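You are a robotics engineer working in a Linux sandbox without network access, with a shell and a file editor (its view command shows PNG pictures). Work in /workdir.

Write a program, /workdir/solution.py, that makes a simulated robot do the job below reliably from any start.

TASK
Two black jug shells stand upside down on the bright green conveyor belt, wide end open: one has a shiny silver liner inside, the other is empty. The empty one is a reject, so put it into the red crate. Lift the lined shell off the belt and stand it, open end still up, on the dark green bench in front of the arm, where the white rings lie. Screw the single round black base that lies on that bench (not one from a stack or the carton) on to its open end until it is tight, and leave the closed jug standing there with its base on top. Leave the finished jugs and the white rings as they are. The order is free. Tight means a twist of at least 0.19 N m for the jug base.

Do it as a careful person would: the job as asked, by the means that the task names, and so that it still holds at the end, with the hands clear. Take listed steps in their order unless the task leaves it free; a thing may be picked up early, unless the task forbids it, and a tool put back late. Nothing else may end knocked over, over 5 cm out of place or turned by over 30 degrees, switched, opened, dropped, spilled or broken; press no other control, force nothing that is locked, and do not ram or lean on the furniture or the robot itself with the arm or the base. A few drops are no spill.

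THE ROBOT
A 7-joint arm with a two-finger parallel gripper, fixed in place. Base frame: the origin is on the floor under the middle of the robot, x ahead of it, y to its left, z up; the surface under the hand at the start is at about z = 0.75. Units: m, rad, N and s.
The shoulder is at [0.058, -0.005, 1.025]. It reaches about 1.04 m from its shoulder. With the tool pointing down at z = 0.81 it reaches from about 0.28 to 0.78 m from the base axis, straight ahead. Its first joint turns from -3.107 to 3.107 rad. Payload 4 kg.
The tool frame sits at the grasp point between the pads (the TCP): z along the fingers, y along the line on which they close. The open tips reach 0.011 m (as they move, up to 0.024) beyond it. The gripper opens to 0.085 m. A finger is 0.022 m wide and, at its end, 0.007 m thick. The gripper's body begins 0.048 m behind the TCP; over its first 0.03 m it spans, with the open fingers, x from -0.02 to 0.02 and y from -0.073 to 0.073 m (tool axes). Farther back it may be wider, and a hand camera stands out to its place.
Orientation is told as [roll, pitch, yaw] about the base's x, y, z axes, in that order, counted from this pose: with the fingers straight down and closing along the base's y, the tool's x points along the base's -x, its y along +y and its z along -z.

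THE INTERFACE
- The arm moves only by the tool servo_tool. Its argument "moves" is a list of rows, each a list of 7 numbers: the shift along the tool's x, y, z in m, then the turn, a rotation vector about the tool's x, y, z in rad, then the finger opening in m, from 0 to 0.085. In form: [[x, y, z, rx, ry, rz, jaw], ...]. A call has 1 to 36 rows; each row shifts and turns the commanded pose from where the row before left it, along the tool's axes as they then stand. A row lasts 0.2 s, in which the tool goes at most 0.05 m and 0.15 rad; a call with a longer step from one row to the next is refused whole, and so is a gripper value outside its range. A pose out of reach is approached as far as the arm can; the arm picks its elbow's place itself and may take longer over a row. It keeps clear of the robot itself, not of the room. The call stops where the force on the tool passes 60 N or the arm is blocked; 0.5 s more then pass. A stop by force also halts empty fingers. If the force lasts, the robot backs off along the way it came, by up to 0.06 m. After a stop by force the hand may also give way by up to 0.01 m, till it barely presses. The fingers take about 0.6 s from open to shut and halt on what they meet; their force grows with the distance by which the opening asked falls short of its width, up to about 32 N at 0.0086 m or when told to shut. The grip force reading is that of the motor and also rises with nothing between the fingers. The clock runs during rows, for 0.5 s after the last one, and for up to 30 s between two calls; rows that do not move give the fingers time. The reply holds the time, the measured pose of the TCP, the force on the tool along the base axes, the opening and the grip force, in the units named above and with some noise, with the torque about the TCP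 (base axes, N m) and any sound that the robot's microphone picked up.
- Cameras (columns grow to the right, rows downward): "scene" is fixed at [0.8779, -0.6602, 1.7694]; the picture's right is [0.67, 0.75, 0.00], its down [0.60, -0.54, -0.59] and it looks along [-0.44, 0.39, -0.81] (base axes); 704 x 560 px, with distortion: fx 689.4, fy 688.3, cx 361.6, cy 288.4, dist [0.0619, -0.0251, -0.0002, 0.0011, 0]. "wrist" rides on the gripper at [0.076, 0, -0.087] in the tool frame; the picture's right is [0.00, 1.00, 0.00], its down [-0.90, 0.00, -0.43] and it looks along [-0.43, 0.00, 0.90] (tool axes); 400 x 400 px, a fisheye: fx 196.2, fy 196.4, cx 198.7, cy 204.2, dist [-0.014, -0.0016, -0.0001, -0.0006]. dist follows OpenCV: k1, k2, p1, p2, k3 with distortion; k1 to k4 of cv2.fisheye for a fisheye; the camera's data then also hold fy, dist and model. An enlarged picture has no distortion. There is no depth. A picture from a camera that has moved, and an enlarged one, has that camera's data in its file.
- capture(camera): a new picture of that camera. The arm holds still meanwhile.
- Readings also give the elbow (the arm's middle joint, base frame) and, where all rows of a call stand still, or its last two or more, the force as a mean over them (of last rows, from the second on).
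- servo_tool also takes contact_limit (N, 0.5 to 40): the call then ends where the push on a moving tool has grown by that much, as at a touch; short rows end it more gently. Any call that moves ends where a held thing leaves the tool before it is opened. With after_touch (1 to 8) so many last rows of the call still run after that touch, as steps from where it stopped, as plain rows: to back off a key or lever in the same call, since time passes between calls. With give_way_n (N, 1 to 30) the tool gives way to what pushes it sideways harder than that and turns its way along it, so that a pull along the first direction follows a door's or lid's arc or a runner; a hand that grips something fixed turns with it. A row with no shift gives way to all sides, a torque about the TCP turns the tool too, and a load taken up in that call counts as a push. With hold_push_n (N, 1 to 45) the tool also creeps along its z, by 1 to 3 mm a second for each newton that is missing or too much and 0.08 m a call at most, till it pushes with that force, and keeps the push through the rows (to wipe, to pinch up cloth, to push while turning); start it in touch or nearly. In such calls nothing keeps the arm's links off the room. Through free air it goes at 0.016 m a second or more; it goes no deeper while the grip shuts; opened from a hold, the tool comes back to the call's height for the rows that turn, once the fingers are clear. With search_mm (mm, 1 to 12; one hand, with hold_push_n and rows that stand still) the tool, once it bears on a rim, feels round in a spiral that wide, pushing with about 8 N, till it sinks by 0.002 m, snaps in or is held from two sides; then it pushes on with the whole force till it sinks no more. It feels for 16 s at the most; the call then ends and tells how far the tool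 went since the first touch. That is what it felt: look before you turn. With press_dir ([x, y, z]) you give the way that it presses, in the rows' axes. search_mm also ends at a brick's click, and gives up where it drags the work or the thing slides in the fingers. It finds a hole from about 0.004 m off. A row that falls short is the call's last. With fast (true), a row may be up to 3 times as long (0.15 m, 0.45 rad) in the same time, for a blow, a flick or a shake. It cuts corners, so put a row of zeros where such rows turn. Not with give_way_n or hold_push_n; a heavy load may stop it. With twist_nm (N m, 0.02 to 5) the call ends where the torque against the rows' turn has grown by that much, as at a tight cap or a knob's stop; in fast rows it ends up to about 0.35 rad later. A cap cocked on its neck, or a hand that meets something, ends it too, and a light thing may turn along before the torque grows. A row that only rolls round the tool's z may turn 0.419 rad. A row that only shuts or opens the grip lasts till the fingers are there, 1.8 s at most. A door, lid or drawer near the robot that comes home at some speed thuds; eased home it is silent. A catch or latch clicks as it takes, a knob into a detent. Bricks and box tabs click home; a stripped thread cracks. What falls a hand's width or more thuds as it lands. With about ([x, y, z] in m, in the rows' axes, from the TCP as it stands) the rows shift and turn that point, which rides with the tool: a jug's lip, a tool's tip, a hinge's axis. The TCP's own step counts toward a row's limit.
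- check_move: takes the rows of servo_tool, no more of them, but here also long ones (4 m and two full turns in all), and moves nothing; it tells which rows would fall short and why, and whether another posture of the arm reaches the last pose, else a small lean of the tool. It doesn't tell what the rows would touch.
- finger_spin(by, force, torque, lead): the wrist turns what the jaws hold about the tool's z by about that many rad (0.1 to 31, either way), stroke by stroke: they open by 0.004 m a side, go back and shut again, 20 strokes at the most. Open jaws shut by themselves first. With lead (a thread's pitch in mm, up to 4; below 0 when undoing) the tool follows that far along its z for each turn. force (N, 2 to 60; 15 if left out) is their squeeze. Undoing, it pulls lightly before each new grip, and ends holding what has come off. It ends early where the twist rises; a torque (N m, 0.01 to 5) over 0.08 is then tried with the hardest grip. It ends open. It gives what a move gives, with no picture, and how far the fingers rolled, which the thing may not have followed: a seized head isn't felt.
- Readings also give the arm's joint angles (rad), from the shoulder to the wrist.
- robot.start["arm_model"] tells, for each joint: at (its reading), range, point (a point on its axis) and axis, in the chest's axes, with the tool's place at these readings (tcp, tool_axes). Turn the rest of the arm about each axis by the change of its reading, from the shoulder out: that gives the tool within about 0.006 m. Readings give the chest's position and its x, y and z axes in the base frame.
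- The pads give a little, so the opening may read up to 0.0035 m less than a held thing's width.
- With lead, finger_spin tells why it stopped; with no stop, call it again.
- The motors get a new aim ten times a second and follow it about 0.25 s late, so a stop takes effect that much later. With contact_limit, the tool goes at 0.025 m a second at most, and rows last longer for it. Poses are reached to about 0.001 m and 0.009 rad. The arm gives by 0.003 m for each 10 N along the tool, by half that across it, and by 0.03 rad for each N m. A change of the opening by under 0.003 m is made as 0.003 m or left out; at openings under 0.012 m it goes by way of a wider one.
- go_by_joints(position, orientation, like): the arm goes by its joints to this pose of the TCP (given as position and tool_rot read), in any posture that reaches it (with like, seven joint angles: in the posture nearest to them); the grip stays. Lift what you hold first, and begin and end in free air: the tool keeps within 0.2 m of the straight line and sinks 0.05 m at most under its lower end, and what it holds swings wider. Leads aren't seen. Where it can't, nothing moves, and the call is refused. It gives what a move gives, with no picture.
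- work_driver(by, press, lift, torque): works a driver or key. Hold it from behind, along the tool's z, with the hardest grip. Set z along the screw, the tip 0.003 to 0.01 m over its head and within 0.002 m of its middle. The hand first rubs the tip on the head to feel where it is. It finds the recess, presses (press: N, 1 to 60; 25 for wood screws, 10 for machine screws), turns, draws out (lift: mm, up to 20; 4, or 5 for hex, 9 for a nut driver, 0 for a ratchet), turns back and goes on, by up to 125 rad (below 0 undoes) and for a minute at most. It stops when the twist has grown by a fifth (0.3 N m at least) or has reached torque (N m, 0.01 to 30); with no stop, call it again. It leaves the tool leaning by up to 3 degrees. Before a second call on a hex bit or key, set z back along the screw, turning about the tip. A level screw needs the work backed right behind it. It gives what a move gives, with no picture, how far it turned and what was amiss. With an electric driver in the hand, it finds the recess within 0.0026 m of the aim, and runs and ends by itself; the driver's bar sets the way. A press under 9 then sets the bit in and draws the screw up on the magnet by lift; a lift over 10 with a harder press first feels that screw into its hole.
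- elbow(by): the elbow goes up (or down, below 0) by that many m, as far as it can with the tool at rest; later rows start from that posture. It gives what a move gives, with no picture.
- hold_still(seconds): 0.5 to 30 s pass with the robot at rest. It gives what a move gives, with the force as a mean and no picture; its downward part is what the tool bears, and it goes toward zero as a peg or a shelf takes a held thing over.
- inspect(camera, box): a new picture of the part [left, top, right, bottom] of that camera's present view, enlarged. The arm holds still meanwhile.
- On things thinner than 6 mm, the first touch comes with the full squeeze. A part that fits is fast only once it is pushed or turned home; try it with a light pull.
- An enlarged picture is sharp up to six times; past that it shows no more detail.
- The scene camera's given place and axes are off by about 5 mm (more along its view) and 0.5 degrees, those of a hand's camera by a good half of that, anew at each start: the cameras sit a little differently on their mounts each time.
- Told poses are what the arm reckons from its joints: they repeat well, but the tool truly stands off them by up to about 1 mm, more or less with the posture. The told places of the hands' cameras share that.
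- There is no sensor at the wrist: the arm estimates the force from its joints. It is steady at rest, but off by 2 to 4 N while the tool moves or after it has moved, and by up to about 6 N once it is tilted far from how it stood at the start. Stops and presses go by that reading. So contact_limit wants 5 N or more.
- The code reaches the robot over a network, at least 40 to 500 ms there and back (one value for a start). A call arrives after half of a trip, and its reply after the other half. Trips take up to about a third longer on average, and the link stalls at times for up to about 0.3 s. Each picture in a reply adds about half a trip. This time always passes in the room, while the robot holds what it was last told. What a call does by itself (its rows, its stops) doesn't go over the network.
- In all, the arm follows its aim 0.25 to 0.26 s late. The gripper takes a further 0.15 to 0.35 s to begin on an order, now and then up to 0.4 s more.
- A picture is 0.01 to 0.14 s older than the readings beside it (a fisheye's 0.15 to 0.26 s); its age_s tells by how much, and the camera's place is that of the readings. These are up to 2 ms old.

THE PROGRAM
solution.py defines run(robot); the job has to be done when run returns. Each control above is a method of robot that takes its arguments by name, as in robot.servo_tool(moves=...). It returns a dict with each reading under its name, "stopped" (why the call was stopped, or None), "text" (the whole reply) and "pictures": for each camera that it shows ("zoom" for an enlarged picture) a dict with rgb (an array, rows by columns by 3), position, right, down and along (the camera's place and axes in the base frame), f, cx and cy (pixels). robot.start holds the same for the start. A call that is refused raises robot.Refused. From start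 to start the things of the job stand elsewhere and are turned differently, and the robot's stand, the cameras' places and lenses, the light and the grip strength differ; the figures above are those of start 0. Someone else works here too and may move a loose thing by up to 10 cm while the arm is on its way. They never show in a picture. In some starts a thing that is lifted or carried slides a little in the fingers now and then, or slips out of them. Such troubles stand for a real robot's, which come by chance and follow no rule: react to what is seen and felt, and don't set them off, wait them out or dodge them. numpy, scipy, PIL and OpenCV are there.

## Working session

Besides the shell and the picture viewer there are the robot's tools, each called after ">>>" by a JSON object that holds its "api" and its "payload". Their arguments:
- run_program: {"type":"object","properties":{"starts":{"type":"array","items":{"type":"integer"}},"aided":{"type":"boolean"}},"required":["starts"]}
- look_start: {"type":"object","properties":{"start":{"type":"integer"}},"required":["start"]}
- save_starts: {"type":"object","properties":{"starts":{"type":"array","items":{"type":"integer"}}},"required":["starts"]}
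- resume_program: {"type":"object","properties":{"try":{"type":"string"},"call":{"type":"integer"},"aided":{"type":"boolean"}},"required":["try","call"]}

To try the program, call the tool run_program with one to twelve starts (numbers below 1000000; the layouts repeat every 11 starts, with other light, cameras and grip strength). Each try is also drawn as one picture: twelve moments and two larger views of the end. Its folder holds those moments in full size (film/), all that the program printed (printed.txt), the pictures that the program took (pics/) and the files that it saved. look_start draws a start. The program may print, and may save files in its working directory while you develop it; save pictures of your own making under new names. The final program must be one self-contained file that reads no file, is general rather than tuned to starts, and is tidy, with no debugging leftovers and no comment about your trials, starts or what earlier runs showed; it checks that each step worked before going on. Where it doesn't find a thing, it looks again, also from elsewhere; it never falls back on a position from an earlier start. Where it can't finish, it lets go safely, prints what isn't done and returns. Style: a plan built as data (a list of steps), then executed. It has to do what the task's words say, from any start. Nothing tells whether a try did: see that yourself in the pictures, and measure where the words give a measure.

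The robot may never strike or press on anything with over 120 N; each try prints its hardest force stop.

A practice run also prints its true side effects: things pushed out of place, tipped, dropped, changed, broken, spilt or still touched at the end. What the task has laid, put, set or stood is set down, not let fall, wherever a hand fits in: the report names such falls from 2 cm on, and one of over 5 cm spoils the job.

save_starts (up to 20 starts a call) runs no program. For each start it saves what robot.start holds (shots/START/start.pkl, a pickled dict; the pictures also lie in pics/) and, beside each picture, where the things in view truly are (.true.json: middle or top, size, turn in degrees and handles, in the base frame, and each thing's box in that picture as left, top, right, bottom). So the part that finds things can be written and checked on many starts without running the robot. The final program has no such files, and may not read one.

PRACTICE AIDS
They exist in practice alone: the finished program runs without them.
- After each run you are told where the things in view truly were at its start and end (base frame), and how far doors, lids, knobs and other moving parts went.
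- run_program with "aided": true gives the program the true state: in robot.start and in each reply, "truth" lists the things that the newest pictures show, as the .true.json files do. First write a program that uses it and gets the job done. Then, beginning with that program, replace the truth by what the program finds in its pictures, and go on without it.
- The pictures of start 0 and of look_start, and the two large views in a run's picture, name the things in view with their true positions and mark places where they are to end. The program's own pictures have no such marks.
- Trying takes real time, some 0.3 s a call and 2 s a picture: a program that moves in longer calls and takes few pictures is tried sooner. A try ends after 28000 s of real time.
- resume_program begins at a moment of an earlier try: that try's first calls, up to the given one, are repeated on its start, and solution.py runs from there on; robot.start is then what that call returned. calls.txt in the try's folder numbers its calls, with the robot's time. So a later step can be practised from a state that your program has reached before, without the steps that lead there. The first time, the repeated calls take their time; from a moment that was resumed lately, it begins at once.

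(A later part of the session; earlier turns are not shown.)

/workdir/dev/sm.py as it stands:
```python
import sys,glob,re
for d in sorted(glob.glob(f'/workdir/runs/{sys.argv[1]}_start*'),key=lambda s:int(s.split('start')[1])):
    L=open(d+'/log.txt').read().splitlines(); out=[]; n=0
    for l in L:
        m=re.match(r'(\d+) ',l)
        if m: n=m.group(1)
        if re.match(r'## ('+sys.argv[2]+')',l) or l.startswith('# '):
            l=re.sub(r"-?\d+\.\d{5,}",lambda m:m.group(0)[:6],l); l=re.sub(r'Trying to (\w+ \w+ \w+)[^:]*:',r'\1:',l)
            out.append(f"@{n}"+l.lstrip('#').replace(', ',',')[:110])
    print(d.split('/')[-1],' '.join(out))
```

>>> {"api": "run_program", "payload": {"starts": [152,153,154,155,156,157,158,159,160,161,162,163]}}

```text
start 152: the program ran to its end; ended at 314 s after 181 calls; force stops 0; side effects: none; picture: runs/057_start152/film.png
truly, at the start (base frame, m): empty jug shell middle [0.725, 0.136, 0.848], turned -90.0 degrees; reject crate middle [0.426, 0.304, 0.82], turned -86.0 degrees; jug shell middle [0.72, -0.065, 0.848], turned 60.0 degrees; near bench top [0.408, -0.2, 0.75], turned -90.0 degrees; silicone seal ring middle [0.682, -0.368, 0.925], turned 68.0 degrees; silicone seal ring middle [0.34, -0.115, 0.752], turned -90.0 degrees; silicone seal ring middle [0.503, -0.018, 0.752], turned -50.0 degrees; vacuum jug middle [0.668, -0.36, 0.855], turned -31.0 degrees; jug shell's liner middle [0.728, -0.052, 0.855], turned -100.0 degrees; vacuum jug's liner middle [0.682, -0.368, 0.847], turned 68.0 degrees; jug base middle [0.348, -0.4, 0.758], turned -90.0 degrees; silicone seal ring middle [0.31, 0.031, 0.752], turned -70.0 degrees; pressure screw middle [0.348, -0.4, 0.758], turned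 to 0.0 degrees (shut 0.0, open 900.0)
truly, at the end (base frame, m): empty jug shell middle [0.422, 0.325, 0.849], turned -59.0 degrees; reject crate middle [0.426, 0.304, 0.82], turned -86.0 degrees; jug shell middle [0.468, -0.197, 0.845], turned -87.0 degrees; near bench top [0.408, -0.2, 0.75], turned -90.0 degrees; jug base middle [0.469, -0.213, 0.938], turned -108.0 degrees; pressure screw middle [0.469, -0.213, 0.938], turned to 0.0 degrees (shut 0.0, open 900.0); silicone seal ring middle [0.503, -0.018, 0.752], turned -50.0 degrees
truly, parts that move: pressure screw turns from 0 (shut) to 900 (open) degrees: 0 at the start, 0 to 0.1 on the way, 0 at the end

start 153: the program ran to its end; ended at 363 s after 177 calls; force stops 0; side effects: none; picture: runs/057_start153/film.png
truly, at the start (base frame, m): empty jug shell middle [0.698, 0.135, 0.848], turned 2.0 degrees; reject crate middle [0.41, 0.27, 0.82], turned -90.0 degrees; jug shell middle [0.72, -0.065, 0.848], turned 60.0 degrees; near bench top [0.408, -0.2, 0.75], turned -90.0 degrees; silicone seal ring middle [0.682, -0.368, 0.925], turned 68.0 degrees; jug base middle [0.348, -0.4, 0.758], turned -90.0 degrees; pressure screw middle [0.348, -0.4, 0.758], turned to 0.0 degrees (shut 0.0, open 900.0); vacuum jug middle [0.668, -0.36, 0.855], turned -31.0 degrees; silicone seal ring middle [0.34, -0.115, 0.752], turned -90.0 degrees; vacuum jug's liner middle [0.682, -0.368, 0.847], turned 68.0 degrees
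truly, at the end (base frame, m): empty jug shell middle [0.396, 0.264, 0.849], turned 28.0 degrees; reject crate middle [0.41, 0.27, 0.82], turned -90.0 degrees; jug shell middle [0.463, -0.192, 0.845], turned -82.0 degrees; near bench top [0.408, -0.2, 0.75], turned -90.0 degrees; jug base middle [0.465, -0.208, 0.938], turned -116.0 degrees; pressure screw middle [0.465, -0.208, 0.938], turned to 0.6 degrees (shut 0.0, open 900.0); silicone seal ring middle [0.503, -0.018, 0.752], turned -50.0 degrees
truly, parts that move: pressure screw turns from 0 (shut) to 900 (open) degrees: 0 at the start, 0 to 0.6 on the way, 0.6 at the end

start 154: the program ran to its end; ended at 330 s after 177 calls; force stops 0; side effects: none; picture: runs/057_start154/film.png
truly, at the start (base frame, m): empty jug shell middle [0.68, -0.346, 0.848], turned -135.0 degrees; reject crate middle [0.537, 0.018, 0.82], turned -142.0 degrees; jug shell middle [0.534, -0.485, 0.848], turned 15.0 degrees; near bench top [0.218, -0.359, 0.75], turned -135.0 degrees
truly, at the end (base frame, m): empty jug shell middle [0.544, 0.036, 0.849], turned -101.0 degrees; reject crate middle [0.537, 0.018, 0.82], turned -142.0 degrees; jug shell middle [0.259, -0.386, 0.845], turned -140.0 degrees; jug base middle [0.247, -0.396, 0.938], turned -163.0 degrees; pressure screw middle [0.247, -0.396, 0.938], turned to 0.0 degrees (shut 0.0, open 900.0); silicone seal ring middle [0.313, -0.126, 0.752], turned -115.0 degrees
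truly, parts that move: pressure screw turns from 0 (shut) to 900 (open) degrees: 0 at the start, 0 to 0 on the way, 0 at the end; pressure screw turns from 0 (shut) to 900 (open) degrees: 0 at the start, 0 to 0 on the way, 0 at the end; pressure screw turns from 0 (shut) to 900 (open) degrees: 0 at the start, 0 to 0 on the way, 0 at the end

start 155: the program ran to its end; ended at 324 s after 185 calls; force stops 0; side effects: none; picture: runs/057_start155/film.png
truly, at the start (base frame, m): empty jug shell middle [0.675, 0.236, 0.848], turned -90.0 degrees; reject crate middle [0.332, 0.404, 0.82], turned 69.0 degrees; jug shell middle [0.67, 0.035, 0.848], turned 60.0 degrees; near bench top [0.358, -0.1, 0.75], turned -90.0 degrees; jug shell's liner middle [0.678, 0.048, 0.855], turned -100.0 degrees; silicone seal ring middle [0.453, 0.082, 0.752], turned -50.0 degrees; silicone seal ring middle [0.632, -0.268, 0.925], turned 68.0 degrees; silicone seal ring middle [0.29, -0.015, 0.752], turned -90.0 degrees; vacuum jug middle [0.618, -0.26, 0.855], turned -31.0 degrees; silicone seal ring middle [0.26, 0.131, 0.752], turned -70.0 degrees; vacuum jug's liner middle [0.632, -0.268, 0.847], turned 68.0 degrees
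truly, at the end (base frame, m): empty jug shell middle [0.326, 0.425, 0.849], turned -62.0 degrees; reject crate middle [0.332, 0.404, 0.82], turned 69.0 degrees; jug shell middle [0.455, -0.06, 0.845], turned -93.0 degrees; near bench top [0.358, -0.1, 0.75], turned -90.0 degrees; jug base middle [0.454, -0.076, 0.938], turned -103.0 degrees; pressure screw middle [0.454, -0.076, 0.938], turned to 0.0 degrees (shut 0.0, open 900.0); silicone seal ring middle [0.453, 0.082, 0.752], turned -50.0 degrees
truly, parts that move: pressure screw turns from 0 (shut) to 900 (open) degrees: 0 at the start, 0 to 0 on the way, 0 at the end; pressure screw turns from 0 (shut) to 900 (open) degrees: 0 at the start, 0 to 0 on the way, 0 at the end; pressure screw turns from 0 (shut) to 900 (open) degrees: 0 at the start, 0 to 0 on the way, 0 at the end

start 156: the program ran to its end; ended at 334 s after 182 calls; force stops 0; side effects: none; picture: runs/057_start156/film.png
truly, at the start (base frame, m): empty jug shell middle [0.725, 0.136, 0.848], turned -90.0 degrees; reject crate middle [0.346, 0.302, 0.82], turned 89.0 degrees; jug shell middle [0.72, -0.065, 0.848], turned 60.0 degrees; near bench top [0.408, -0.2, 0.75], turned -90.0 degrees; silicone seal ring middle [0.34, -0.115, 0.752], turned -90.0 degrees; silicone seal ring middle [0.31, 0.031, 0.752], turned -70.0 degrees; silicone seal ring middle [0.503, -0.018, 0.752], turned -50.0 degrees
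truly, at the end (base frame, m): empty jug shell middle [0.334, 0.325, 0.849], turned -53.0 degrees; reject crate middle [0.346, 0.302, 0.82], turned 89.0 degrees; jug shell middle [0.463, -0.195, 0.845], turned -84.0 degrees; near bench top [0.408, -0.2, 0.75], turned -90.0 degrees; jug base middle [0.465, -0.211, 0.938], turned -113.0 degrees; pressure screw middle [0.465, -0.211, 0.938], turned to 0.5 degrees (shut 0.0, open 900.0); silicone seal ring middle [0.503, -0.018, 0.752], turned -50.0 degrees
truly, parts that move: pressure screw turns from 0 (shut) to 900 (open) degrees: 0 at the start, 0 to 0.5 on the way, 0.5 at the end

start 157: the program ran to its end; ended at 293 s after 178 calls; force stops 0; side effects: none; picture: runs/057_start157/film.png
truly, at the start (base frame, m): empty jug shell middle [0.675, 0.236, 0.848], turned -90.0 degrees; reject crate middle [0.305, 0.45, 0.82], turned 90.0 degrees; jug shell middle [0.67, 0.035, 0.848], turned 60.0 degrees; near bench top [0.358, -0.1, 0.75], turned -90.0 degrees; silicone seal ring middle [0.29, -0.015, 0.752], turned -90.0 degrees; silicone seal ring middle [0.453, 0.082, 0.752], turned -50.0 degrees; jug shell's liner middle [0.678, 0.048, 0.855], turned -100.0 degrees; silicone seal ring middle [0.632, -0.268, 0.925], turned 68.0 degrees; silicone seal ring middle [0.26, 0.131, 0.752], turned -70.0 degrees
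truly, at the end (base frame, m): empty jug shell middle [0.294, 0.468, 0.849], turned -47.0 degrees; reject crate middle [0.305, 0.45, 0.82], turned 90.0 degrees; jug shell middle [0.413, -0.09, 0.845], turned -94.0 degrees; jug base middle [0.412, -0.106, 0.938], turned -105.0 degrees; pressure screw middle [0.412, -0.106, 0.938], turned to 0.0 degrees (shut 0.0, open 900.0); silicone seal ring middle [0.453, 0.082, 0.752], turned -50.0 degrees
truly, parts that move: pressure screw turns from 0 (shut) to 900 (open) degrees: 0 at the start, 0 to 0 on the way, 0 at the end; pressure screw turns from 0 (shut) to 900 (open) degrees: 0 at the start, 0 to 0 on the way, 0 at the end; pressure screw turns from 0 (shut) to 900 (open) degrees: 0 at the start, 0 to 0 on the way, 0 at the end

start 158: the program ran to its end; ended at 365 s after 185 calls; force stops 0; side effects: none; picture: runs/057_start158/film.png
truly, at the start (base frame, m): empty jug shell middle [0.725, 0.136, 0.848], turned -90.0 degrees; reject crate middle [0.392, 0.277, 0.82], turned 84.0 degrees; jug shell middle [0.72, -0.065, 0.848], turned 60.0 degrees; near bench top [0.408, -0.2, 0.75], turned -90.0 degrees; silicone seal ring middle [0.341, -0.115, 0.752], turned -90.0 degrees; silicone seal ring middle [0.31, 0.032, 0.752], turned -70.0 degrees; silicone seal ring middle [0.503, -0.018, 0.752], turned -50.0 degrees
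truly, at the end (base frame, m): empty jug shell middle [0.382, 0.296, 0.849], turned -63.0 degrees; reject crate middle [0.392, 0.277, 0.82], turned 84.0 degrees; jug shell middle [0.462, -0.19, 0.845], turned -83.0 degrees; near bench top [0.408, -0.2, 0.75], turned -90.0 degrees; jug base middle [0.464, -0.206, 0.938], turned -113.0 degrees; pressure screw middle [0.464, -0.206, 0.938], turned to 0.1 degrees (shut 0.0, open 900.0); silicone seal ring middle [0.503, -0.018, 0.752], turned -50.0 degrees
truly, parts that move: pressure screw turns from 0 (shut) to 900 (open) degrees: 0 at the start, 0 to 0.1 on the way, 0.1 at the end

start 159: the program ran to its end; ended at 300 s after 178 calls; force stops 0; side effects: none; picture: runs/057_start159/film.png
truly, at the start (base frame, m): empty jug shell middle [0.678, -0.335, 0.848], turned -39.0 degrees; reject crate middle [0.586, 0.031, 0.82], turned 47.0 degrees; jug shell middle [0.534, -0.484, 0.848], turned 15.0 degrees; near bench top [0.218, -0.359, 0.75], turned -135.0 degrees; silicone seal ring middle [0.414, -0.297, 0.752], turned -95.0 degrees; silicone seal ring middle [0.313, -0.126, 0.752], turned -115.0 degrees; jug shell's liner middle [0.549, -0.48, 0.855], turned -145.0 degrees; silicone seal ring middle [0.23, -0.252, 0.752], turned -135.0 degrees
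truly, at the end (base frame, m): empty jug shell middle [0.577, 0.035, 0.849], turned -6.0 degrees; reject crate middle [0.586, 0.031, 0.82], turned 47.0 degrees; jug shell middle [0.264, -0.393, 0.845], turned -128.0 degrees; near bench top [0.218, -0.359, 0.75], turned -135.0 degrees; jug base middle [0.254, -0.405, 0.938], turned -152.0 degrees; pressure screw middle [0.254, -0.405, 0.938], turned to 0.1 degrees (shut 0.0, open 900.0); silicone seal ring middle [0.313, -0.126, 0.752], turned -115.0 degrees
truly, parts that move: pressure screw turns from 0 (shut) to 900 (open) degrees: 0 at the start, 0 to 0.1 on the way, 0.1 at the end; pressure screw turns from 0 (shut) to 900 (open) degrees: 0 at the start, 0 to 0 on the way, 0 at the end; pressure screw turns from 0 (shut) to 900 (open) degrees: 0 at the start, 0 to 0 on the way, 0 at the end

start 160: the program ran to its end; ended at 311 s after 177 calls; force stops 0; side effects: none; picture: runs/057_start160/film.png
truly, at the start (base frame, m): empty jug shell middle [0.68, -0.346, 0.848], turned -135.0 degrees; reject crate middle [0.565, -0.008, 0.82], turned 60.0 degrees; jug shell middle [0.534, -0.484, 0.848], turned 15.0 degrees; near bench top [0.218, -0.359, 0.75], turned -135.0 degrees; silicone seal ring middle [0.293, -0.672, 0.925], turned 23.0 degrees; jug base middle [0.034, -0.458, 0.758], turned -135.0 degrees; pressure screw middle [0.034, -0.458, 0.758], turned to 0.0 degrees (shut 0.0, open 900.0)
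truly, at the end (base frame, m): empty jug shell middle [0.576, 0.017, 0.849], turned -104.0 degrees; reject crate middle [0.565, -0.008, 0.82], turned 60.0 degrees; jug shell middle [0.256, -0.386, 0.845], turned -118.0 degrees; jug base middle [0.248, -0.4, 0.938], turned -141.0 degrees; pressure screw middle [0.248, -0.4, 0.938], turned to 0.7 degrees (shut 0.0, open 900.0); silicone seal ring middle [0.313, -0.126, 0.752], turned -115.0 degrees; silicone seal ring middle [0.414, -0.297, 0.752], turned -95.0 degrees
truly, parts that move: pressure screw turns from 0 (shut) to 900 (open) degrees: 0 at the start, 0 to 0.7 on the way, 0.7 at the end; pressure screw turns from 0 (shut) to 900 (open) degrees: 0.3 at the start, 0.3 to 0.3 on the way, 0.3 at the end; pressure screw turns from 0 (shut) to 900 (open) degrees: 0 at the start, 0 to 0 on the way, 0 at the end

start 161: the program ran to its end; ended at 306 s after 182 calls; force stops 0; side effects: none; picture: runs/057_start161/film.png
truly, at the start (base frame, m): empty jug shell middle [0.689, -0.353, 0.848], turned 113.0 degrees; reject crate middle [0.523, 0.021, 0.82], turned 50.0 degrees; jug shell middle [0.534, -0.484, 0.848], turned 15.0 degrees; near bench top [0.218, -0.359, 0.75], turned -135.0 degrees; silicone seal ring middle [0.23, -0.252, 0.752], turned -135.0 degrees; silicone seal ring middle [0.293, -0.672, 0.925], turned 23.0 degrees; jug base middle [0.034, -0.458, 0.758], turned -135.0 degrees; pressure screw middle [0.034, -0.458, 0.758], turned to 0.0 degrees (shut 0.0, open 900.0); silicone seal ring middle [0.414, -0.297, 0.752], turned -95.0 degrees; silicone seal ring middle [0.313, -0.126, 0.752], turned -115.0 degrees; vacuum jug middle [0.289, -0.656, 0.855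], turned -76.0 degrees
truly, at the end (base frame, m): empty jug shell middle [0.538, 0.012, 0.849], turned 144.0 degrees; reject crate middle [0.523, 0.021, 0.82], turned 50.0 degrees; jug shell middle [0.267, -0.393, 0.845], turned -138.0 degrees; near bench top [0.218, -0.359, 0.75], turned -135.0 degrees; jug base middle [0.255, -0.404, 0.938], turned -162.0 degrees; pressure screw middle [0.255, -0.404, 0.938], turned to 0.2 degrees (shut 0.0, open 900.0); silicone seal ring middle [0.313, -0.126, 0.752], turned -115.0 degrees
truly, parts that move: pressure screw turns from 0 (shut) to 900 (open) degrees: 0 at the start, 0 to 0.2 on the way, 0.2 at the end; pressure screw turns from 0 (shut) to 900 (open) degrees: 0.2 at the start, 0.2 to 0.2 on the way, 0.2 at the end; pressure screw turns from 0 (shut) to 900 (open) degrees: 0 at the start, 0 to 0 on the way, 0 at the end

start 162: the program ran to its end; ended at 293 s after 181 calls; force stops 0; side effects: none; picture: runs/057_start162/film.png
truly, at the start (base frame, m): empty jug shell middle [0.644, -0.381, 0.848], turned -135.0 degrees; reject crate middle [0.536, -0.013, 0.82], turned -132.0 degrees; jug shell middle [0.498, -0.52, 0.848], turned 15.0 degrees; near bench top [0.183, -0.395, 0.75], turned -135.0 degrees; silicone seal ring middle [0.277, -0.162, 0.752], turned -115.0 degrees; silicone seal ring middle [0.378, -0.333, 0.752], turned -95.0 degrees
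truly, at the end (base frame, m): empty jug shell middle [0.544, 0.008, 0.849], turned -101.0 degrees; reject crate middle [0.536, -0.013, 0.82], turned -132.0 degrees; jug shell middle [0.217, -0.425, 0.845], turned -120.0 degrees; near bench top [0.183, -0.395, 0.75], turned -135.0 degrees; jug base middle [0.209, -0.439, 0.938], turned -146.0 degrees; pressure screw middle [0.209, -0.439, 0.938], turned to 1.2 degrees (shut 0.0, open 900.0); silicone seal ring middle [0.277, -0.162, 0.752], turned -115.0 degrees; silicone seal ring middle [0.378, -0.333, 0.752], turned -95.0 degrees
truly, parts that move: pressure screw turns from 0 (shut) to 900 (open) degrees: 0 at the start, 0 to 1.2 on the way, 1.2 at the end; pressure screw turns from 0 (shut) to 900 (open) degrees: 0.9 at the start, 0.9 to 0.9 on the way, 0.9 at the end; pressure screw turns from 0 (shut) to 900 (open) degrees: 0 at the start, 0 to 0 on the way, 0 at the end

start 163: the program ran to its end; ended at 342 s after 177 calls; force stops 0; side effects: none; picture: runs/057_start163/film.png
truly, at the start (base frame, m): empty jug shell middle [0.725, 0.136, 0.848], turned -90.0 degrees; reject crate middle [0.426, 0.304, 0.82], turned -86.0 degrees; jug shell middle [0.72, -0.065, 0.848], turned 60.0 degrees; near bench top [0.408, -0.2, 0.75], turned -90.0 degrees; silicone seal ring middle [0.31, 0.031, 0.752], turned -70.0 degrees
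truly, at the end (base frame, m): empty jug shell middle [0.422, 0.327, 0.849], turned -59.0 degrees; reject crate middle [0.426, 0.304, 0.82], turned -86.0 degrees; jug shell middle [0.462, -0.192, 0.845], turned -85.0 degrees; near bench top [0.408, -0.2, 0.75], turned -90.0 degrees; jug base middle [0.463, -0.208, 0.938], turned -113.0 degrees; pressure screw middle [0.463, -0.208, 0.938], turned to 0.3 degrees (shut 0.0, open 900.0); silicone seal ring middle [0.503, -0.018, 0.752], turned -50.0 degrees
truly, parts that move: pressure screw turns from 0 (shut) to 900 (open) degrees: 0 at the start, 0 to 0.3 on the way, 0.3 at the end
```

```bash
cd /workdir && python dev/sm.py 057 'twists' | cut -c1-200 | tail -30; cat dev/final.sh
```

```text
057_start152 @145 twists 33 -0.02 [-0.1,0.09,0.18,0.13,0.37,0.33,0.39,0.29,0.14,0.42,0.36,0.32,0.19] 0.294
057_start153 @141 twists 33 -0.11 [0.07,0.03,0.26,0.25,0.3,0.25,0.14,0.41,0.43,0.4,0.26,0.27,0.37] 0.308
057_start154 @141 twists 33 0.2125 [0.08,0.06,0.2,0.07,0.49,0.45,0.47,0.3,0.39,0.35,0.36,0.28,0.32] 0.3455
057_start155 @149 twists 33 0.0025 [0.15,0.1,0.05,0.22,0.28,0.41,0.36,0.35,0.34,0.24,0.44,0.37,0.15] 0.3135
057_start156 @143 twists 33 0.135 [0.02,0.08,0.18,0.21,0.3,0.26,0.4,0.3,0.26,0.36,0.43,0.4,0.48] 0.34
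057_start157 @142 twists 33 0.0488 [-0.01,0.06,0.14,0.15,0.3,0.26,0.32,0.42,0.34,0.44,0.43,0.46,0.47] 0.3602
057_start158 @143 twists 33 0.2037 [0.07,-0.07,0.24,0.25,0.47,0.39,0.3,0.38,0.27,0.29,0.36,0.44,0.47] 0.3582
057_start159 @141 twists 33 -0.1275 [0.02,0.1,0.1,0.23,0.39,0.29,0.29,0.46,0.31,0.39,0.34,0.28,0.29] 0.3245
057_start160 @141 twists 33 0.015 [0.04,0.12,0.26,0.38,0.36,0.36,0.24,0.26,0.32,0.39,0.38,0.38,0.38] 0.345
057_start161 @146 twists 33 0.1512 [-0.06,-0.02,-0.1,0.27,0.28,0.31,0.27,0.34,0.24,0.28,0.29,0.2,0.35] 0.2818
057_start162 @145 twists 33 0.0325 [-0.02,0.18,0.37,0.37,0.31,0.35,0.44,0.43,0.38,0.29,0.34,0.3,0.37] 0.3555
057_start163 @141 twists 33 -0.0687 [0.14,0.16,0.13,0.24,0.52,0.41,0.32,0.19,0.37,0.33,0.56,0.44,0.57] 0.3937
#!/bin/bash
cd /workdir && cat src/*.py | grep -v '^ *DBG(' > solution.py
python - <<'P'
import ast,re,builtins
s=open('/workdir/solution.py').read(); t=ast.parse(s)
names=[n.name for n in ast.walk(t) if isinstance(n,(ast.FunctionDef,ast.ClassDef))]+[x.id for n in t.body if isinstance(n,ast.Assign) for x in ast.walk(n.targets[0]) if isinstance(x,ast.Name)]
print('unused',[n for n in names if len(re.findall(r'\b'+n+r'\b',s))<2])
stored={n.id for n in ast.walk(t) if isinstance(n,ast.Name) and isinstance(n.ctx,ast.Store)}|{a.arg for a in ast.walk(t) if isinstance(a,ast.arg)}|set(names)|{a.asname or a.name for a in ast.walk(t) if isinstance(a,ast.alias)}|set(dir(builtins))
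print('undefined',{n.id for n in ast.walk(t) if isinstance(n,ast.Name)}-stored)
for f in ast.walk(t):
    if isinstance(f,ast.FunctionDef):
        st={n.id for n in ast.walk(f) if isinstance(n,ast.Name) and isinstance(n.ctx,ast.Store)}|{a.arg for a in f.args.args}; ld={n.id for n in ast.walk(f) if isinstance(n,ast.Name) and isinstance(n.ctx,ast.Load)}
        if st-ld-{'_','self'}: print(f.name,'unused',st-ld-{'_','self'})
print('long',[i+1 for i,l in enumerate(s.splitlines()) if len(l)>120],'lines',len(s.splitlines()),'blank runs',len(re.findall(r'\n{4,}',s)))
P
```

```bash
cd /workdir && ls runs/ | tail -5; ls runs/057* | head -30
```

```text
057_start159
057_start160
057_start161
057_start162
057_start163
runs/057_start152:
calls.txt
film
film.png
log.txt
pics
printed.txt
solution.py

runs/057_start153:
calls.txt
film
film.png
log.txt
pics
printed.txt
solution.py

runs/057_start154:
calls.txt
film
film.png
log.txt
pics
printed.txt
solution.py

runs/057_start155:
calls.txt
film
```

```bash
cd /workdir && dev/final.sh && grep -n -i -E 'DBG|open\(|imwrite|truth|pickle|log\b' solution.py; sed -n 1,460p solution.py
```

```text
unused []
undefined {'trouble'}
stand_shell_on_bench unused {'attempt'}
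stand_clear unused {'attempt'}
long [] lines 1343 blank runs 0
204:    return np.log(rgb.mean(-1) + 12)
216:    for layer in np.moveaxis(np.log(rgb + 12), -1, 0):
284:    grey = np.log(rgb.min(-1) + 12)
337:        light = np.log(rgb[..., 1] + 12)
"""Close the lined jug shell with its base on the bench, and crate the empty shell.

The shells and the base are wider than the gripper opens. So a shell is pinched by its wall, and the base is slid
over the bench's edge, pinched by its rim, and turned on by the spread fingertips pressing on its top.
PLAN, at the end of the file, lists the steps.
"""
from collections import namedtuple

import cv2
import numpy as np
from scipy import ndimage, optimize
from scipy.spatial.transform import Rotation

# Sizes of the parts, in m. Profiles list radius and height over the surface that the part stands on.
BENCH_Z = 0.75
BELT_Z = 0.753
EDGE_STRIP = 0.008
SHELL_HEIGHT = 0.19
RIM_RADIUS = 0.0613
BASE_RADIUS = 0.0635
BASE_HEIGHT = 0.016
FLANGE_HEIGHT = 0.011
SEATED_FLANGE = 0.0044
RECESS_RADIUS = 0.0268
HEXAGON_WIDTH = 0.0262
PAD_WIDTH = 0.033
CRATE_HALF = np.array([0.18, 0.13])
CRATE_HEIGHT = 0.14
SHELL_PROFILE = np.array([[0.036, 0.0], [0.039, 0.02], [0.046, 0.04], [0.052, 0.06], [0.057, 0.08], [0.061, 0.1],
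                          [0.063, 0.12], [0.0645, 0.145], [0.064, 0.17], [0.0625, 0.19]])
HANDLE_PROFILE = np.array([[0.066, 0.014], [0.078, 0.022], [0.087, 0.035], [0.091, 0.048], [0.091, 0.062],
                           [0.089, 0.078], [0.085, 0.094], [0.078, 0.11]])

# A fallen shell rests on its belly and its handle: the height of its neck, and the slopes of its axis and handle.
FALLEN_NECK = 0.048
FALLEN_TILT = 0.12
FALLEN_ROLL = 0.5

# The robot, in m and rad.
SHOULDER_Z = 1.025
FULL_STRETCH = 0.715
HAND_LENGTH = 0.298
WRIST_RANGE = 2.6
CAMERA_OUT = 0.076
CAMERA_BACK = 0.087

# How the work is done: heights, clearances and finger openings in m, the hand's leans in rad, the twist in N m.
ROOM_PLAN = ((-0.25, -0.85), (1.0, 0.75))
SURVEY_Z = 1.19
TURNING_Z = 1.06
CLEAR_Z = 1.02
OVER_FALLEN_Z = 0.935
FREE_REACH = 0.42
CARRY_LIFT = 0.025
SAG_ROOM = 0.075
OVER_SEAT = 0.011
PINCH_DEPTH = 0.026
SCREW_GRIP = 0.023
PINCH_JAW = 0.024
LEVEL_JAW = 0.048
WIDE_JAW = 0.085
HANDLE_LEAN = 0.28
RIM_LEAN = 0.75
SURE_TWIST = 0.25

# Ways to pinch a shell's wall, best first: how far round the rim from the arm's side, and how far the hand leans.
PINCHES = np.radians([[25, 0], [60, 12], [65, 24], [70, 36], [75, 48]])

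UP = np.array([0.0, 0.0, 1.0])
LINED, EMPTY, BASE = "lined shell", "empty shell", "base"

Hold = namedtuple("Hold", "name offset attitude")
Pose = namedtuple("Pose", "place axes")
Step = namedtuple("Step", "aim action tries needs")


class Trouble(Exception):
    """A step did not work out."""


class Blocked(Trouble):
    """The arm ran into something."""


def wrap(angle, period=2 * np.pi):
    return (angle + period / 2) % period - period / 2


def unit(angle):
    return np.stack([np.cos(angle), np.sin(angle)], -1)


def bearing(v):
    return np.arctan2(v[..., 1], v[..., 0])


def norm(v):
    return np.linalg.norm(v, axis=-1)


def at(xy, z):
    """The points over xy at height z."""
    xy = np.asarray(xy, float)[..., :2]
    return np.concatenate([xy, np.broadcast_to(z, xy.shape[:-1])[..., None]], -1)


def turned(vector):
    return Rotation.from_rotvec(vector).as_matrix()


def pointing_down(facing):
    """The tool's axes with the fingers down and the camera's side facing that way."""
    return turned(facing * UP) @ np.diag([1.0, -1.0, -1.0])


def tip_length(opening):
    """How far the fingertips reach beyond the tool's point."""
    return np.interp(opening, [0.0, 0.03, 0.06, 0.085], [0.024, 0.0235, 0.019, 0.011])


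# ---------------------------------------------------------------- pictures

class View:
    """A picture with its camera, read at points of the room."""

    def __init__(self, picture, hand=None, shift=0.0):
        self.camera = picture
        self.rgb = np.asarray(picture["rgb"], np.float32)
        self.eye = np.asarray(picture["position"], float) + shift
        self.axes = np.array([picture["right"], picture["down"], picture["along"]], float).T
        self.hand = hand

    def pixels(self, points):
        """Where the points show in the picture, and whether the lens takes them in."""
        camera = self.camera
        x, y, z = np.moveaxis((points - self.eye) @ self.axes, -1, 0)
        out = np.hypot(x, y) + 1e-9
        angle, k = np.arctan2(out, z), camera.get("dist")
        if camera.get("model") == "fisheye":
            scale = angle * np.polyval([*k[3::-1], 1], angle ** 2) / out
            x, y = x * scale, y * scale
        else:
            scale = np.tan(np.minimum(angle, 1.1)) / out
            x, y = x * scale, y * scale
            if k is not None:
                r2 = np.minimum(x * x + y * y, 1.0)
                bend = 1 + k[0] * r2 + k[1] * r2 ** 2 + k[4] * r2 ** 3
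                x, y = (x * bend + 2 * k[2] * x * y + k[3] * (r2 + 2 * x * x),
                        y * bend + 2 * k[3] * x * y + k[2] * (r2 + 2 * y * y))
        u = camera["f"] * x + camera["cx"]
        v = (camera.get("fy") or camera["f"]) * y + camera["cy"]
        return u, v, angle < 1.08

    def behind_hand(self, points):
        """Whether the gripper stands between the wrist camera and the points."""
        if self.hand is None:
            return np.zeros(points.shape[:-1], bool)
        axes, opening = self.hand
        x, y, z = np.moveaxis((points - self.eye) @ axes, -1, 0)
        way = (CAMERA_OUT - 0.012) / np.maximum(-x, 1e-6)
        side, back = np.abs(y * way) - opening / 2, CAMERA_BACK + tip_length(opening) + 0.009 - z * way
        return (back > 0.05) | (back > 0) & (side > -0.005 - 0.55 * back) & (side < 0.012 + 0.9 * back)

    def colours(self, points):
        """The colours at a 2-D array of points, and which of them are in sight."""
        u, v, taken = self.pixels(points)
        rows, columns = self.rgb.shape[:2]
        seen = taken & (u > 1) & (v > 1) & (u < columns - 2) & (v < rows - 2) & ~self.behind_hand(points)
        rgb = cv2.remap(self.rgb, u.astype(np.float32), v.astype(np.float32), cv2.INTER_CUBIC,
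                        borderMode=cv2.BORDER_REPLICATE)
        return np.clip(rgb, 0, 255), seen

    def grain(self, points):
        """The size of a pixel on a level surface at the points."""
        ray = points - self.eye
        return norm(ray) ** 2 / np.maximum(-ray[..., 2], 1e-3) / self.camera["f"]


def grid(low, high, cell):
    """Points of the floor plan, x along the first axis."""
    return np.stack(np.meshgrid(*(np.arange(a, b + cell / 2, cell) for a, b in zip(low, high)), indexing="ij"), -1)


def grid_round(centre, half, cell):
    half = np.ceil(half / cell) * cell
    return grid(np.asarray(centre)[:2] - half, np.asarray(centre)[:2] + half, cell)


def is_green(rgb, least=0.08):
    r, g, b = np.moveaxis(rgb, -1, 0)
    return (g - 0.7 * r - 0.3 * b > least * (g + 20)) & (g > b)


def is_red(rgb):
    r, g, b = np.moveaxis(rgb, -1, 0)
    return (r > 1.35 * g + 18) & (g - b < 0.25 * (r - g))


def is_black(rgb, limit=110):
    return (rgb.max(-1) < limit) & (np.ptp(rgb, axis=-1) < 8 + 0.2 * rgb.max(-1))


def shade(rgb):
    return np.log(rgb.mean(-1) + 12)


def slide(image, kernel):
    """The mean of the image under the kernel, at each place."""
    kernel = (kernel / np.abs(kernel).sum()).astype(np.float32)
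    return cv2.filter2D(image.astype(np.float32), -1, kernel, borderType=cv2.BORDER_CONSTANT)


def edge_field(rgb, seen, blur, soft):
    """Edges as complex numbers: twice their direction, and a strength that levels off at 1."""
    field, power = 0, 0
    for layer in np.moveaxis(np.log(rgb + 12), -1, 0):
        slope = (ndimage.gaussian_filter(layer, blur, order=(1, 0))
                 + 1j * ndimage.gaussian_filter(layer, blur, order=(0, 1)))
        field, power = field + slope ** 2 / 3, power + np.abs(slope) ** 2 / 3
    return seen * field / (power + soft ** 2)


def circle_support(rgb, seen, radius, cell):
    """For each place as a centre: how much of the circle runs along edges, and how much is in sight."""
    offsets = grid_round((0, 0), radius + 3 * cell, cell)
    band = np.exp(-0.5 * ((norm(offsets) - radius) / (0.8 * cell)) ** 2)
    field, twice = edge_field(rgb, seen, 0.8, 0.025), 2 * bearing(offsets)
    support = slide(field.real, band * np.cos(twice)) + slide(field.imag, band * np.sin(twice))
    return support * 2 / np.pi, slide(seen, band)


def ring_share(mask, seen, inner, outer, cell):
    distance = norm(grid_round((0, 0), outer, cell))
    ring = 1.0 * ((distance >= inner) & (distance <= outer))
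    return slide(mask & seen, ring) / (slide(seen, ring) + 1e-3)


def peaks(score, places, least, apart):
    """The best places, each with its score, best first."""
    found, score = [], score.copy()
    while score.max() > least:
        best = np.unravel_index(score.argmax(), score.shape)
        found.append((places[best], float(score[best])))
        score[norm(places - places[best]) < apart] = -np.inf
    return found


# ---------------------------------------------------------------- finding things

def find_circles(views, places, z, radius, likeness, least):
    """Level circles at height z on which the views agree, best first."""
    cell = places[1, 0, 0] - places[0, 0, 0]
    total, weights = 0, 0
    for view in views:
        rgb, seen = view.colours(at(places, z))
        support, in_sight = circle_support(rgb, seen, radius, cell)
        score = support / np.maximum(in_sight, 0.7) * likeness(rgb, seen, cell)
        slack = 0.006 if view.hand else 0.02
        if len(views) > 1:
            score = 0.9 * ndimage.maximum_filter(score, 2 * round(slack / cell) + 1) + 0.1 * score
        weight = np.clip(2 * in_sight - 1, 0, 1) ** 2 / np.maximum(view.grain(at(places, z)) / 0.003, 1) ** 3
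        total, weights = total + weight * score, weights + weight
    return peaks(total / (weights + 0.02), places, least, 1.5 * radius)


def find_rims(views, places, z, least=0.4):
    def likeness(rgb, seen, cell):
        return ring_share(is_black(rgb), seen, 0.042, 0.056, cell)
    return find_circles(views, places, z, RIM_RADIUS, likeness, least)


def find_bases(views, places, z, least=0.4):
    def likeness(rgb, seen, cell):
        around = ring_share(is_green(rgb), seen, BASE_RADIUS + 0.008, BASE_RADIUS + 0.02, cell)
        return ring_share(is_black(rgb, 150), seen, 0, BASE_RADIUS - 0.006, cell) * np.minimum(around / 0.6, 1)
    return find_circles(views, places, z, BASE_RADIUS, likeness, least)


def rising_edge(rgb):
    return ndimage.gaussian_filter(shade(rgb), (2.5, 1), order=(1, 0), mode=("nearest", "wrap")) / 0.006


def light_line(rgb):
    grey = np.log(rgb.min(-1) + 12)
    return -ndimage.gaussian_filter(grey, (5, 1), order=(2, 0), mode=("nearest", "wrap"), truncate=5) / 0.001


def fit_circle(view, centre, z, radius, feature):
    """A level circle of known radius near a guess: its centre in space, and the share of it that was seen."""
    angles = np.linspace(0, 2 * np.pi, 180, endpoint=False)
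    rays, basis = np.arange(len(angles)), np.column_stack([unit(angles), np.ones(len(angles))])
    offsets = np.arange(-0.016, 0.016, 0.0002)
    circle = np.array([*centre[:2], radius])
    for span in (0.005, 0.001):
        points = circle[:2] + (circle[2] + offsets)[:, None, None] * unit(angles)
        rgb, seen = view.colours(at(points, z))
        response = feature(rgb) * ndimage.minimum_filter(seen, (15, 1))
        ticks = np.arange(-span, span + 1e-6, 0.0005)
        shifts = np.stack(np.meshgrid(ticks, ticks, ticks), -1).reshape(-1, 3)
        index = np.round((shifts @ basis.T - offsets[0]) / 0.0002).astype(int)
        shift = shifts[np.log1p(np.maximum(response, 0))[index, rays].sum(1).argmax()]
        near = np.maximum(response, 0) * (np.abs(offsets[:, None] - basis @ shift) < 0.0012)
        found = near.max(0) > 1
        if found.sum() < 20:
            return at(centre, z), 0.0
        reach = (offsets @ near[:, found] ** 4) / (near[:, found] ** 4).sum(0)
        fit = optimize.least_squares(lambda s: (basis[found] @ s - reach) / 0.0003, shift, loss="cauchy")
        circle += fit.x
    middle = view.eye + (at(circle, z) - view.eye) * radius / circle[2]
    return middle, float(np.sum(np.abs(fit.fun) < 2) / len(angles))


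def liner_shine(views, centre):
    """How much of the place where a liner's top would be is bright, seen from the side."""
    places = grid_round(centre, 0.015, 0.002)
    shares = []
    for view in views:
        rgb, seen = view.colours(at(places, centre[2] - 0.015))
        ray = centre - view.eye
        if seen.mean() > 0.8 and 0.35 < norm(ray[:2]) / -ray[2] < 2:
            shares.append(np.mean(rgb.min(-1)[seen] > 100))
    return float(np.mean(shares)) if shares else None


def handle_direction(views, rim):
    """Which way the handle points from the axis of a standing shell."""
    angles = np.linspace(-np.pi, np.pi, 180, endpoint=False)
    foot = rim[2] - SHELL_HEIGHT
    points = at(rim[:2] + HANDLE_PROFILE[:, :1, None] * unit(angles), foot + HANDLE_PROFILE[:, 1:])
    score = np.zeros(len(angles))
    for view in views:
        rgb, seen = view.colours(points)
        ray = points - view.eye
        for radius, height in SHELL_PROFILE:
            crossing = view.eye + ray * ((foot + height - view.eye[2]) / ray[..., 2:])
            seen &= norm(crossing[..., :2] - rim[:2]) > radius + 0.006
        light = np.log(rgb[..., 1] + 12)
        beside = np.minimum(np.roll(light, 8, 1), np.roll(light, -8, 1))
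        score += (seen * (np.clip(beside - light, 0, 0.6) - 0.2)).sum(0)
    return angles[ndimage.gaussian_filter1d(score, 1.5, mode="wrap").argmax()]


def find_crate(views, places):
    """The middle of the crate and the direction of its length, or None."""
    cell = places[1, 0, 0] - places[0, 0, 0]
    votes, counts = 0, 0
    for view in views:
        rgb, seen = view.colours(at(places, BENCH_Z + CRATE_HEIGHT))
        weight = (1.0 if view.hand else 0.3) * (seen & (np.ptp(rgb, axis=-1) > 6 + 0.15 * rgb.max(-1)))
        votes, counts = votes + weight * (2.0 * is_red(rgb) - 1), counts + weight
    red = votes / (counts + 0.05)
    offsets = grid_round((0, 0), norm(CRATE_HALF) + 0.04, cell)
    best = (0.3, None)
    for turn in np.radians(np.arange(0, 180, 3)):
        outside = (np.abs(offsets @ unit(turn + np.array([0, np.pi / 2])).T) - CRATE_HALF).max(-1)
        score = slide(red, -np.tanh(outside / cell) * np.exp(-(outside / 0.025) ** 2) + 0.1 * (outside < 0))
        if score.max() > best[0]:
            best = (score.max(), (places[np.unravel_index(score.argmax(), score.shape)], turn))
    return best[1]


def bench_room(view, places, base):
    """For each place on the bench that the base lies on, the distance to the nearest other thing or edge."""
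    rgb, seen = view.colours(at(places, BENCH_Z))
    rgb, from_base = cv2.GaussianBlur(rgb, (0, 0), 1), norm(places - base[:2])
    bare = seen & is_green(rgb, 0.045) & (ndimage.white_tophat(rgb[..., 0], 11) < 55)
    patches, _ = ndimage.label(ndimage.binary_opening(bare | (from_base < BASE_RADIUS + 0.015), iterations=2))
    rest, _ = ndimage.label(patches != patches.flat[from_base.argmin()])
    cell = places[1, 0, 0] - places[0, 0, 0]
    specks = np.bincount(rest.ravel()) * cell ** 2 < 0.025 ** 2
    return ndimage.distance_transform_edt((rest == 0) | specks[rest]) * cell


def bench_edge(places, room, hub):
    """The bench's edge on the arm's side: its point nearest to the arm, and the direction on to the bench."""
    border = places[(room > 0) & ~ndimage.binary_erosion(room > 0)] - hub
    angles, distances = np.radians(np.arange(-90, 90, 0.25)), np.arange(0.05, 0.35, 0.001)
    votes = np.array([np.histogram(border @ unit(angle), distances)[0] for angle in angles], float)
    best = np.unravel_index(ndimage.gaussian_filter1d(votes, 2).argmax(), votes.shape)
    return hub + distances[best[1]] * unit(angles[best[0]]), unit(angles[best[0]])


# ---------------------------------------------------------------- measuring the base

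def spokes(first, second, angles):
    """Unit vectors at angles from first towards second, and their tangents."""
    cos, sin, first, second = np.cos(angles)[..., None], np.sin(angles)[..., None], first[:, None], second[:, None]
    return cos * first + sin * second, cos * second - sin * first


class Edges:
    """The blurred edges of a view, read along curves near a point of the room."""

    def __init__(self, view, near, blur):
        self.view = view
        scale = view.camera["f"] / norm(near - view.eye)
        sharp = max(0.0005 * scale, 0.8)
        field = edge_field(view.rgb, True, sharp, 0.015 / sharp)
        field = np.dstack([field.real, field.imag]).astype(np.float32)
        self.field = cv2.GaussianBlur(field, (0, 0), blur * scale) * np.hypot(1, 0.6 * blur * scale / sharp)

    def along(self, points, tangents):
        u, v, taken = self.view.pixels(points)
        next_u, next_v, _ = self.view.pixels(points + 0.001 * tangents)
        field = cv2.remap(self.field, u.astype(np.float32), v.astype(np.float32), cv2.INTER_LINEAR)
        match = -(field * unit(2 * np.arctan2(next_u - u, next_v - v))).sum(-1)
        return match * (taken & ~self.view.behind_hand(points))


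def best_values(score, guess, spans):
    """The values within spans of a guess that score best, and their score."""
    fit = optimize.differential_evolution(lambda values: -score(values.T), np.c_[guess - spans, guess + spans],
                                          strategy="randtobest1bin", recombination=0.9, popsize=30, maxiter=70,
                                          tol=0.001, seed=0, polish=False, vectorized=True, updating="deferred")
    return fit.x, -fit.fun


def base_axes(values):
    """The axes of a base from its two tilts and its turn: x across the hexagon's flats, z out of its top."""
    return turned(at(values[..., 3:5], 0.0)) @ turned(values[..., 5:] * UP)


def base_curves(values):
    """Points and tangents of the flange, the recess and the hexagon, for rows of place, tilts and turn."""
    centre, (x, y, z) = values[:, None, :3], np.moveaxis(base_axes(values), -1, 0)
    out, around = spokes(x, y, np.linspace(0, 2 * np.pi, 48, endpoint=False))
    flat, side = spokes(x, y, np.repeat(np.arange(6), 5) * np.pi / 3)
    hexagon = HEXAGON_WIDTH * (flat / 2 + np.tile(np.linspace(-0.22, 0.22, 5), 6)[:, None] * side)
    return [(centre + BASE_RADIUS * out - 0.001 * z[:, None], around), (centre + RECESS_RADIUS * out, around),
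            (centre + hexagon + 0.001 * z[:, None], side)]


def fit_base(views, guess, span):
    """The middle of a base within span of a guess, its axes, and how clearly its hexagon shows."""
    values = np.array([*guess, 0.0, 0.0, 0.0])
    stages = [(0.003, 2, [span, span, 0.025, 0.55, 0.55, 0.01]),
              (0.0008, 2, [0.006, 0.006, 0.008, 0.15, 0.15, 0.01]),
              (0.0005, 3, [0.002, 0.002, 0.003, 0.04, 0.04, 0.6])]
    for blur, count, spans in stages:
        edges = [Edges(view, guess, blur) for view in views]

        def supports(rows):
            return np.mean([[e.along(*curve).mean(-1) for e in edges] for curve in base_curves(rows)[:count]], 1)

        values, _ = best_values(lambda rows: supports(rows).mean(0), values, np.array(spans))
    return values[:3], base_axes(values), float(supports(values[None]).min())


# ---------------------------------------------------------------- measuring a fallen shell

def fallen_axes(direction):
    """The axes of a fallen shell: x from its neck to its wide end, y level."""
    return turned(np.asarray(direction)[..., None] * UP) @ turned([0.0, -FALLEN_TILT, 0.0])


def fallen_outline(rows, eye, margin):
    """The outline of a fallen shell, grown by a margin, as seen from an eye; rows hold its neck and its direction."""
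    neck, axis = rows[:, :3], fallen_axes(rows[:, 3])[..., 0]
    side = np.cross(axis, eye - neck)
    distance, along = norm(side)[:, None], np.sum((eye - neck) * axis, -1, keepdims=True)
```

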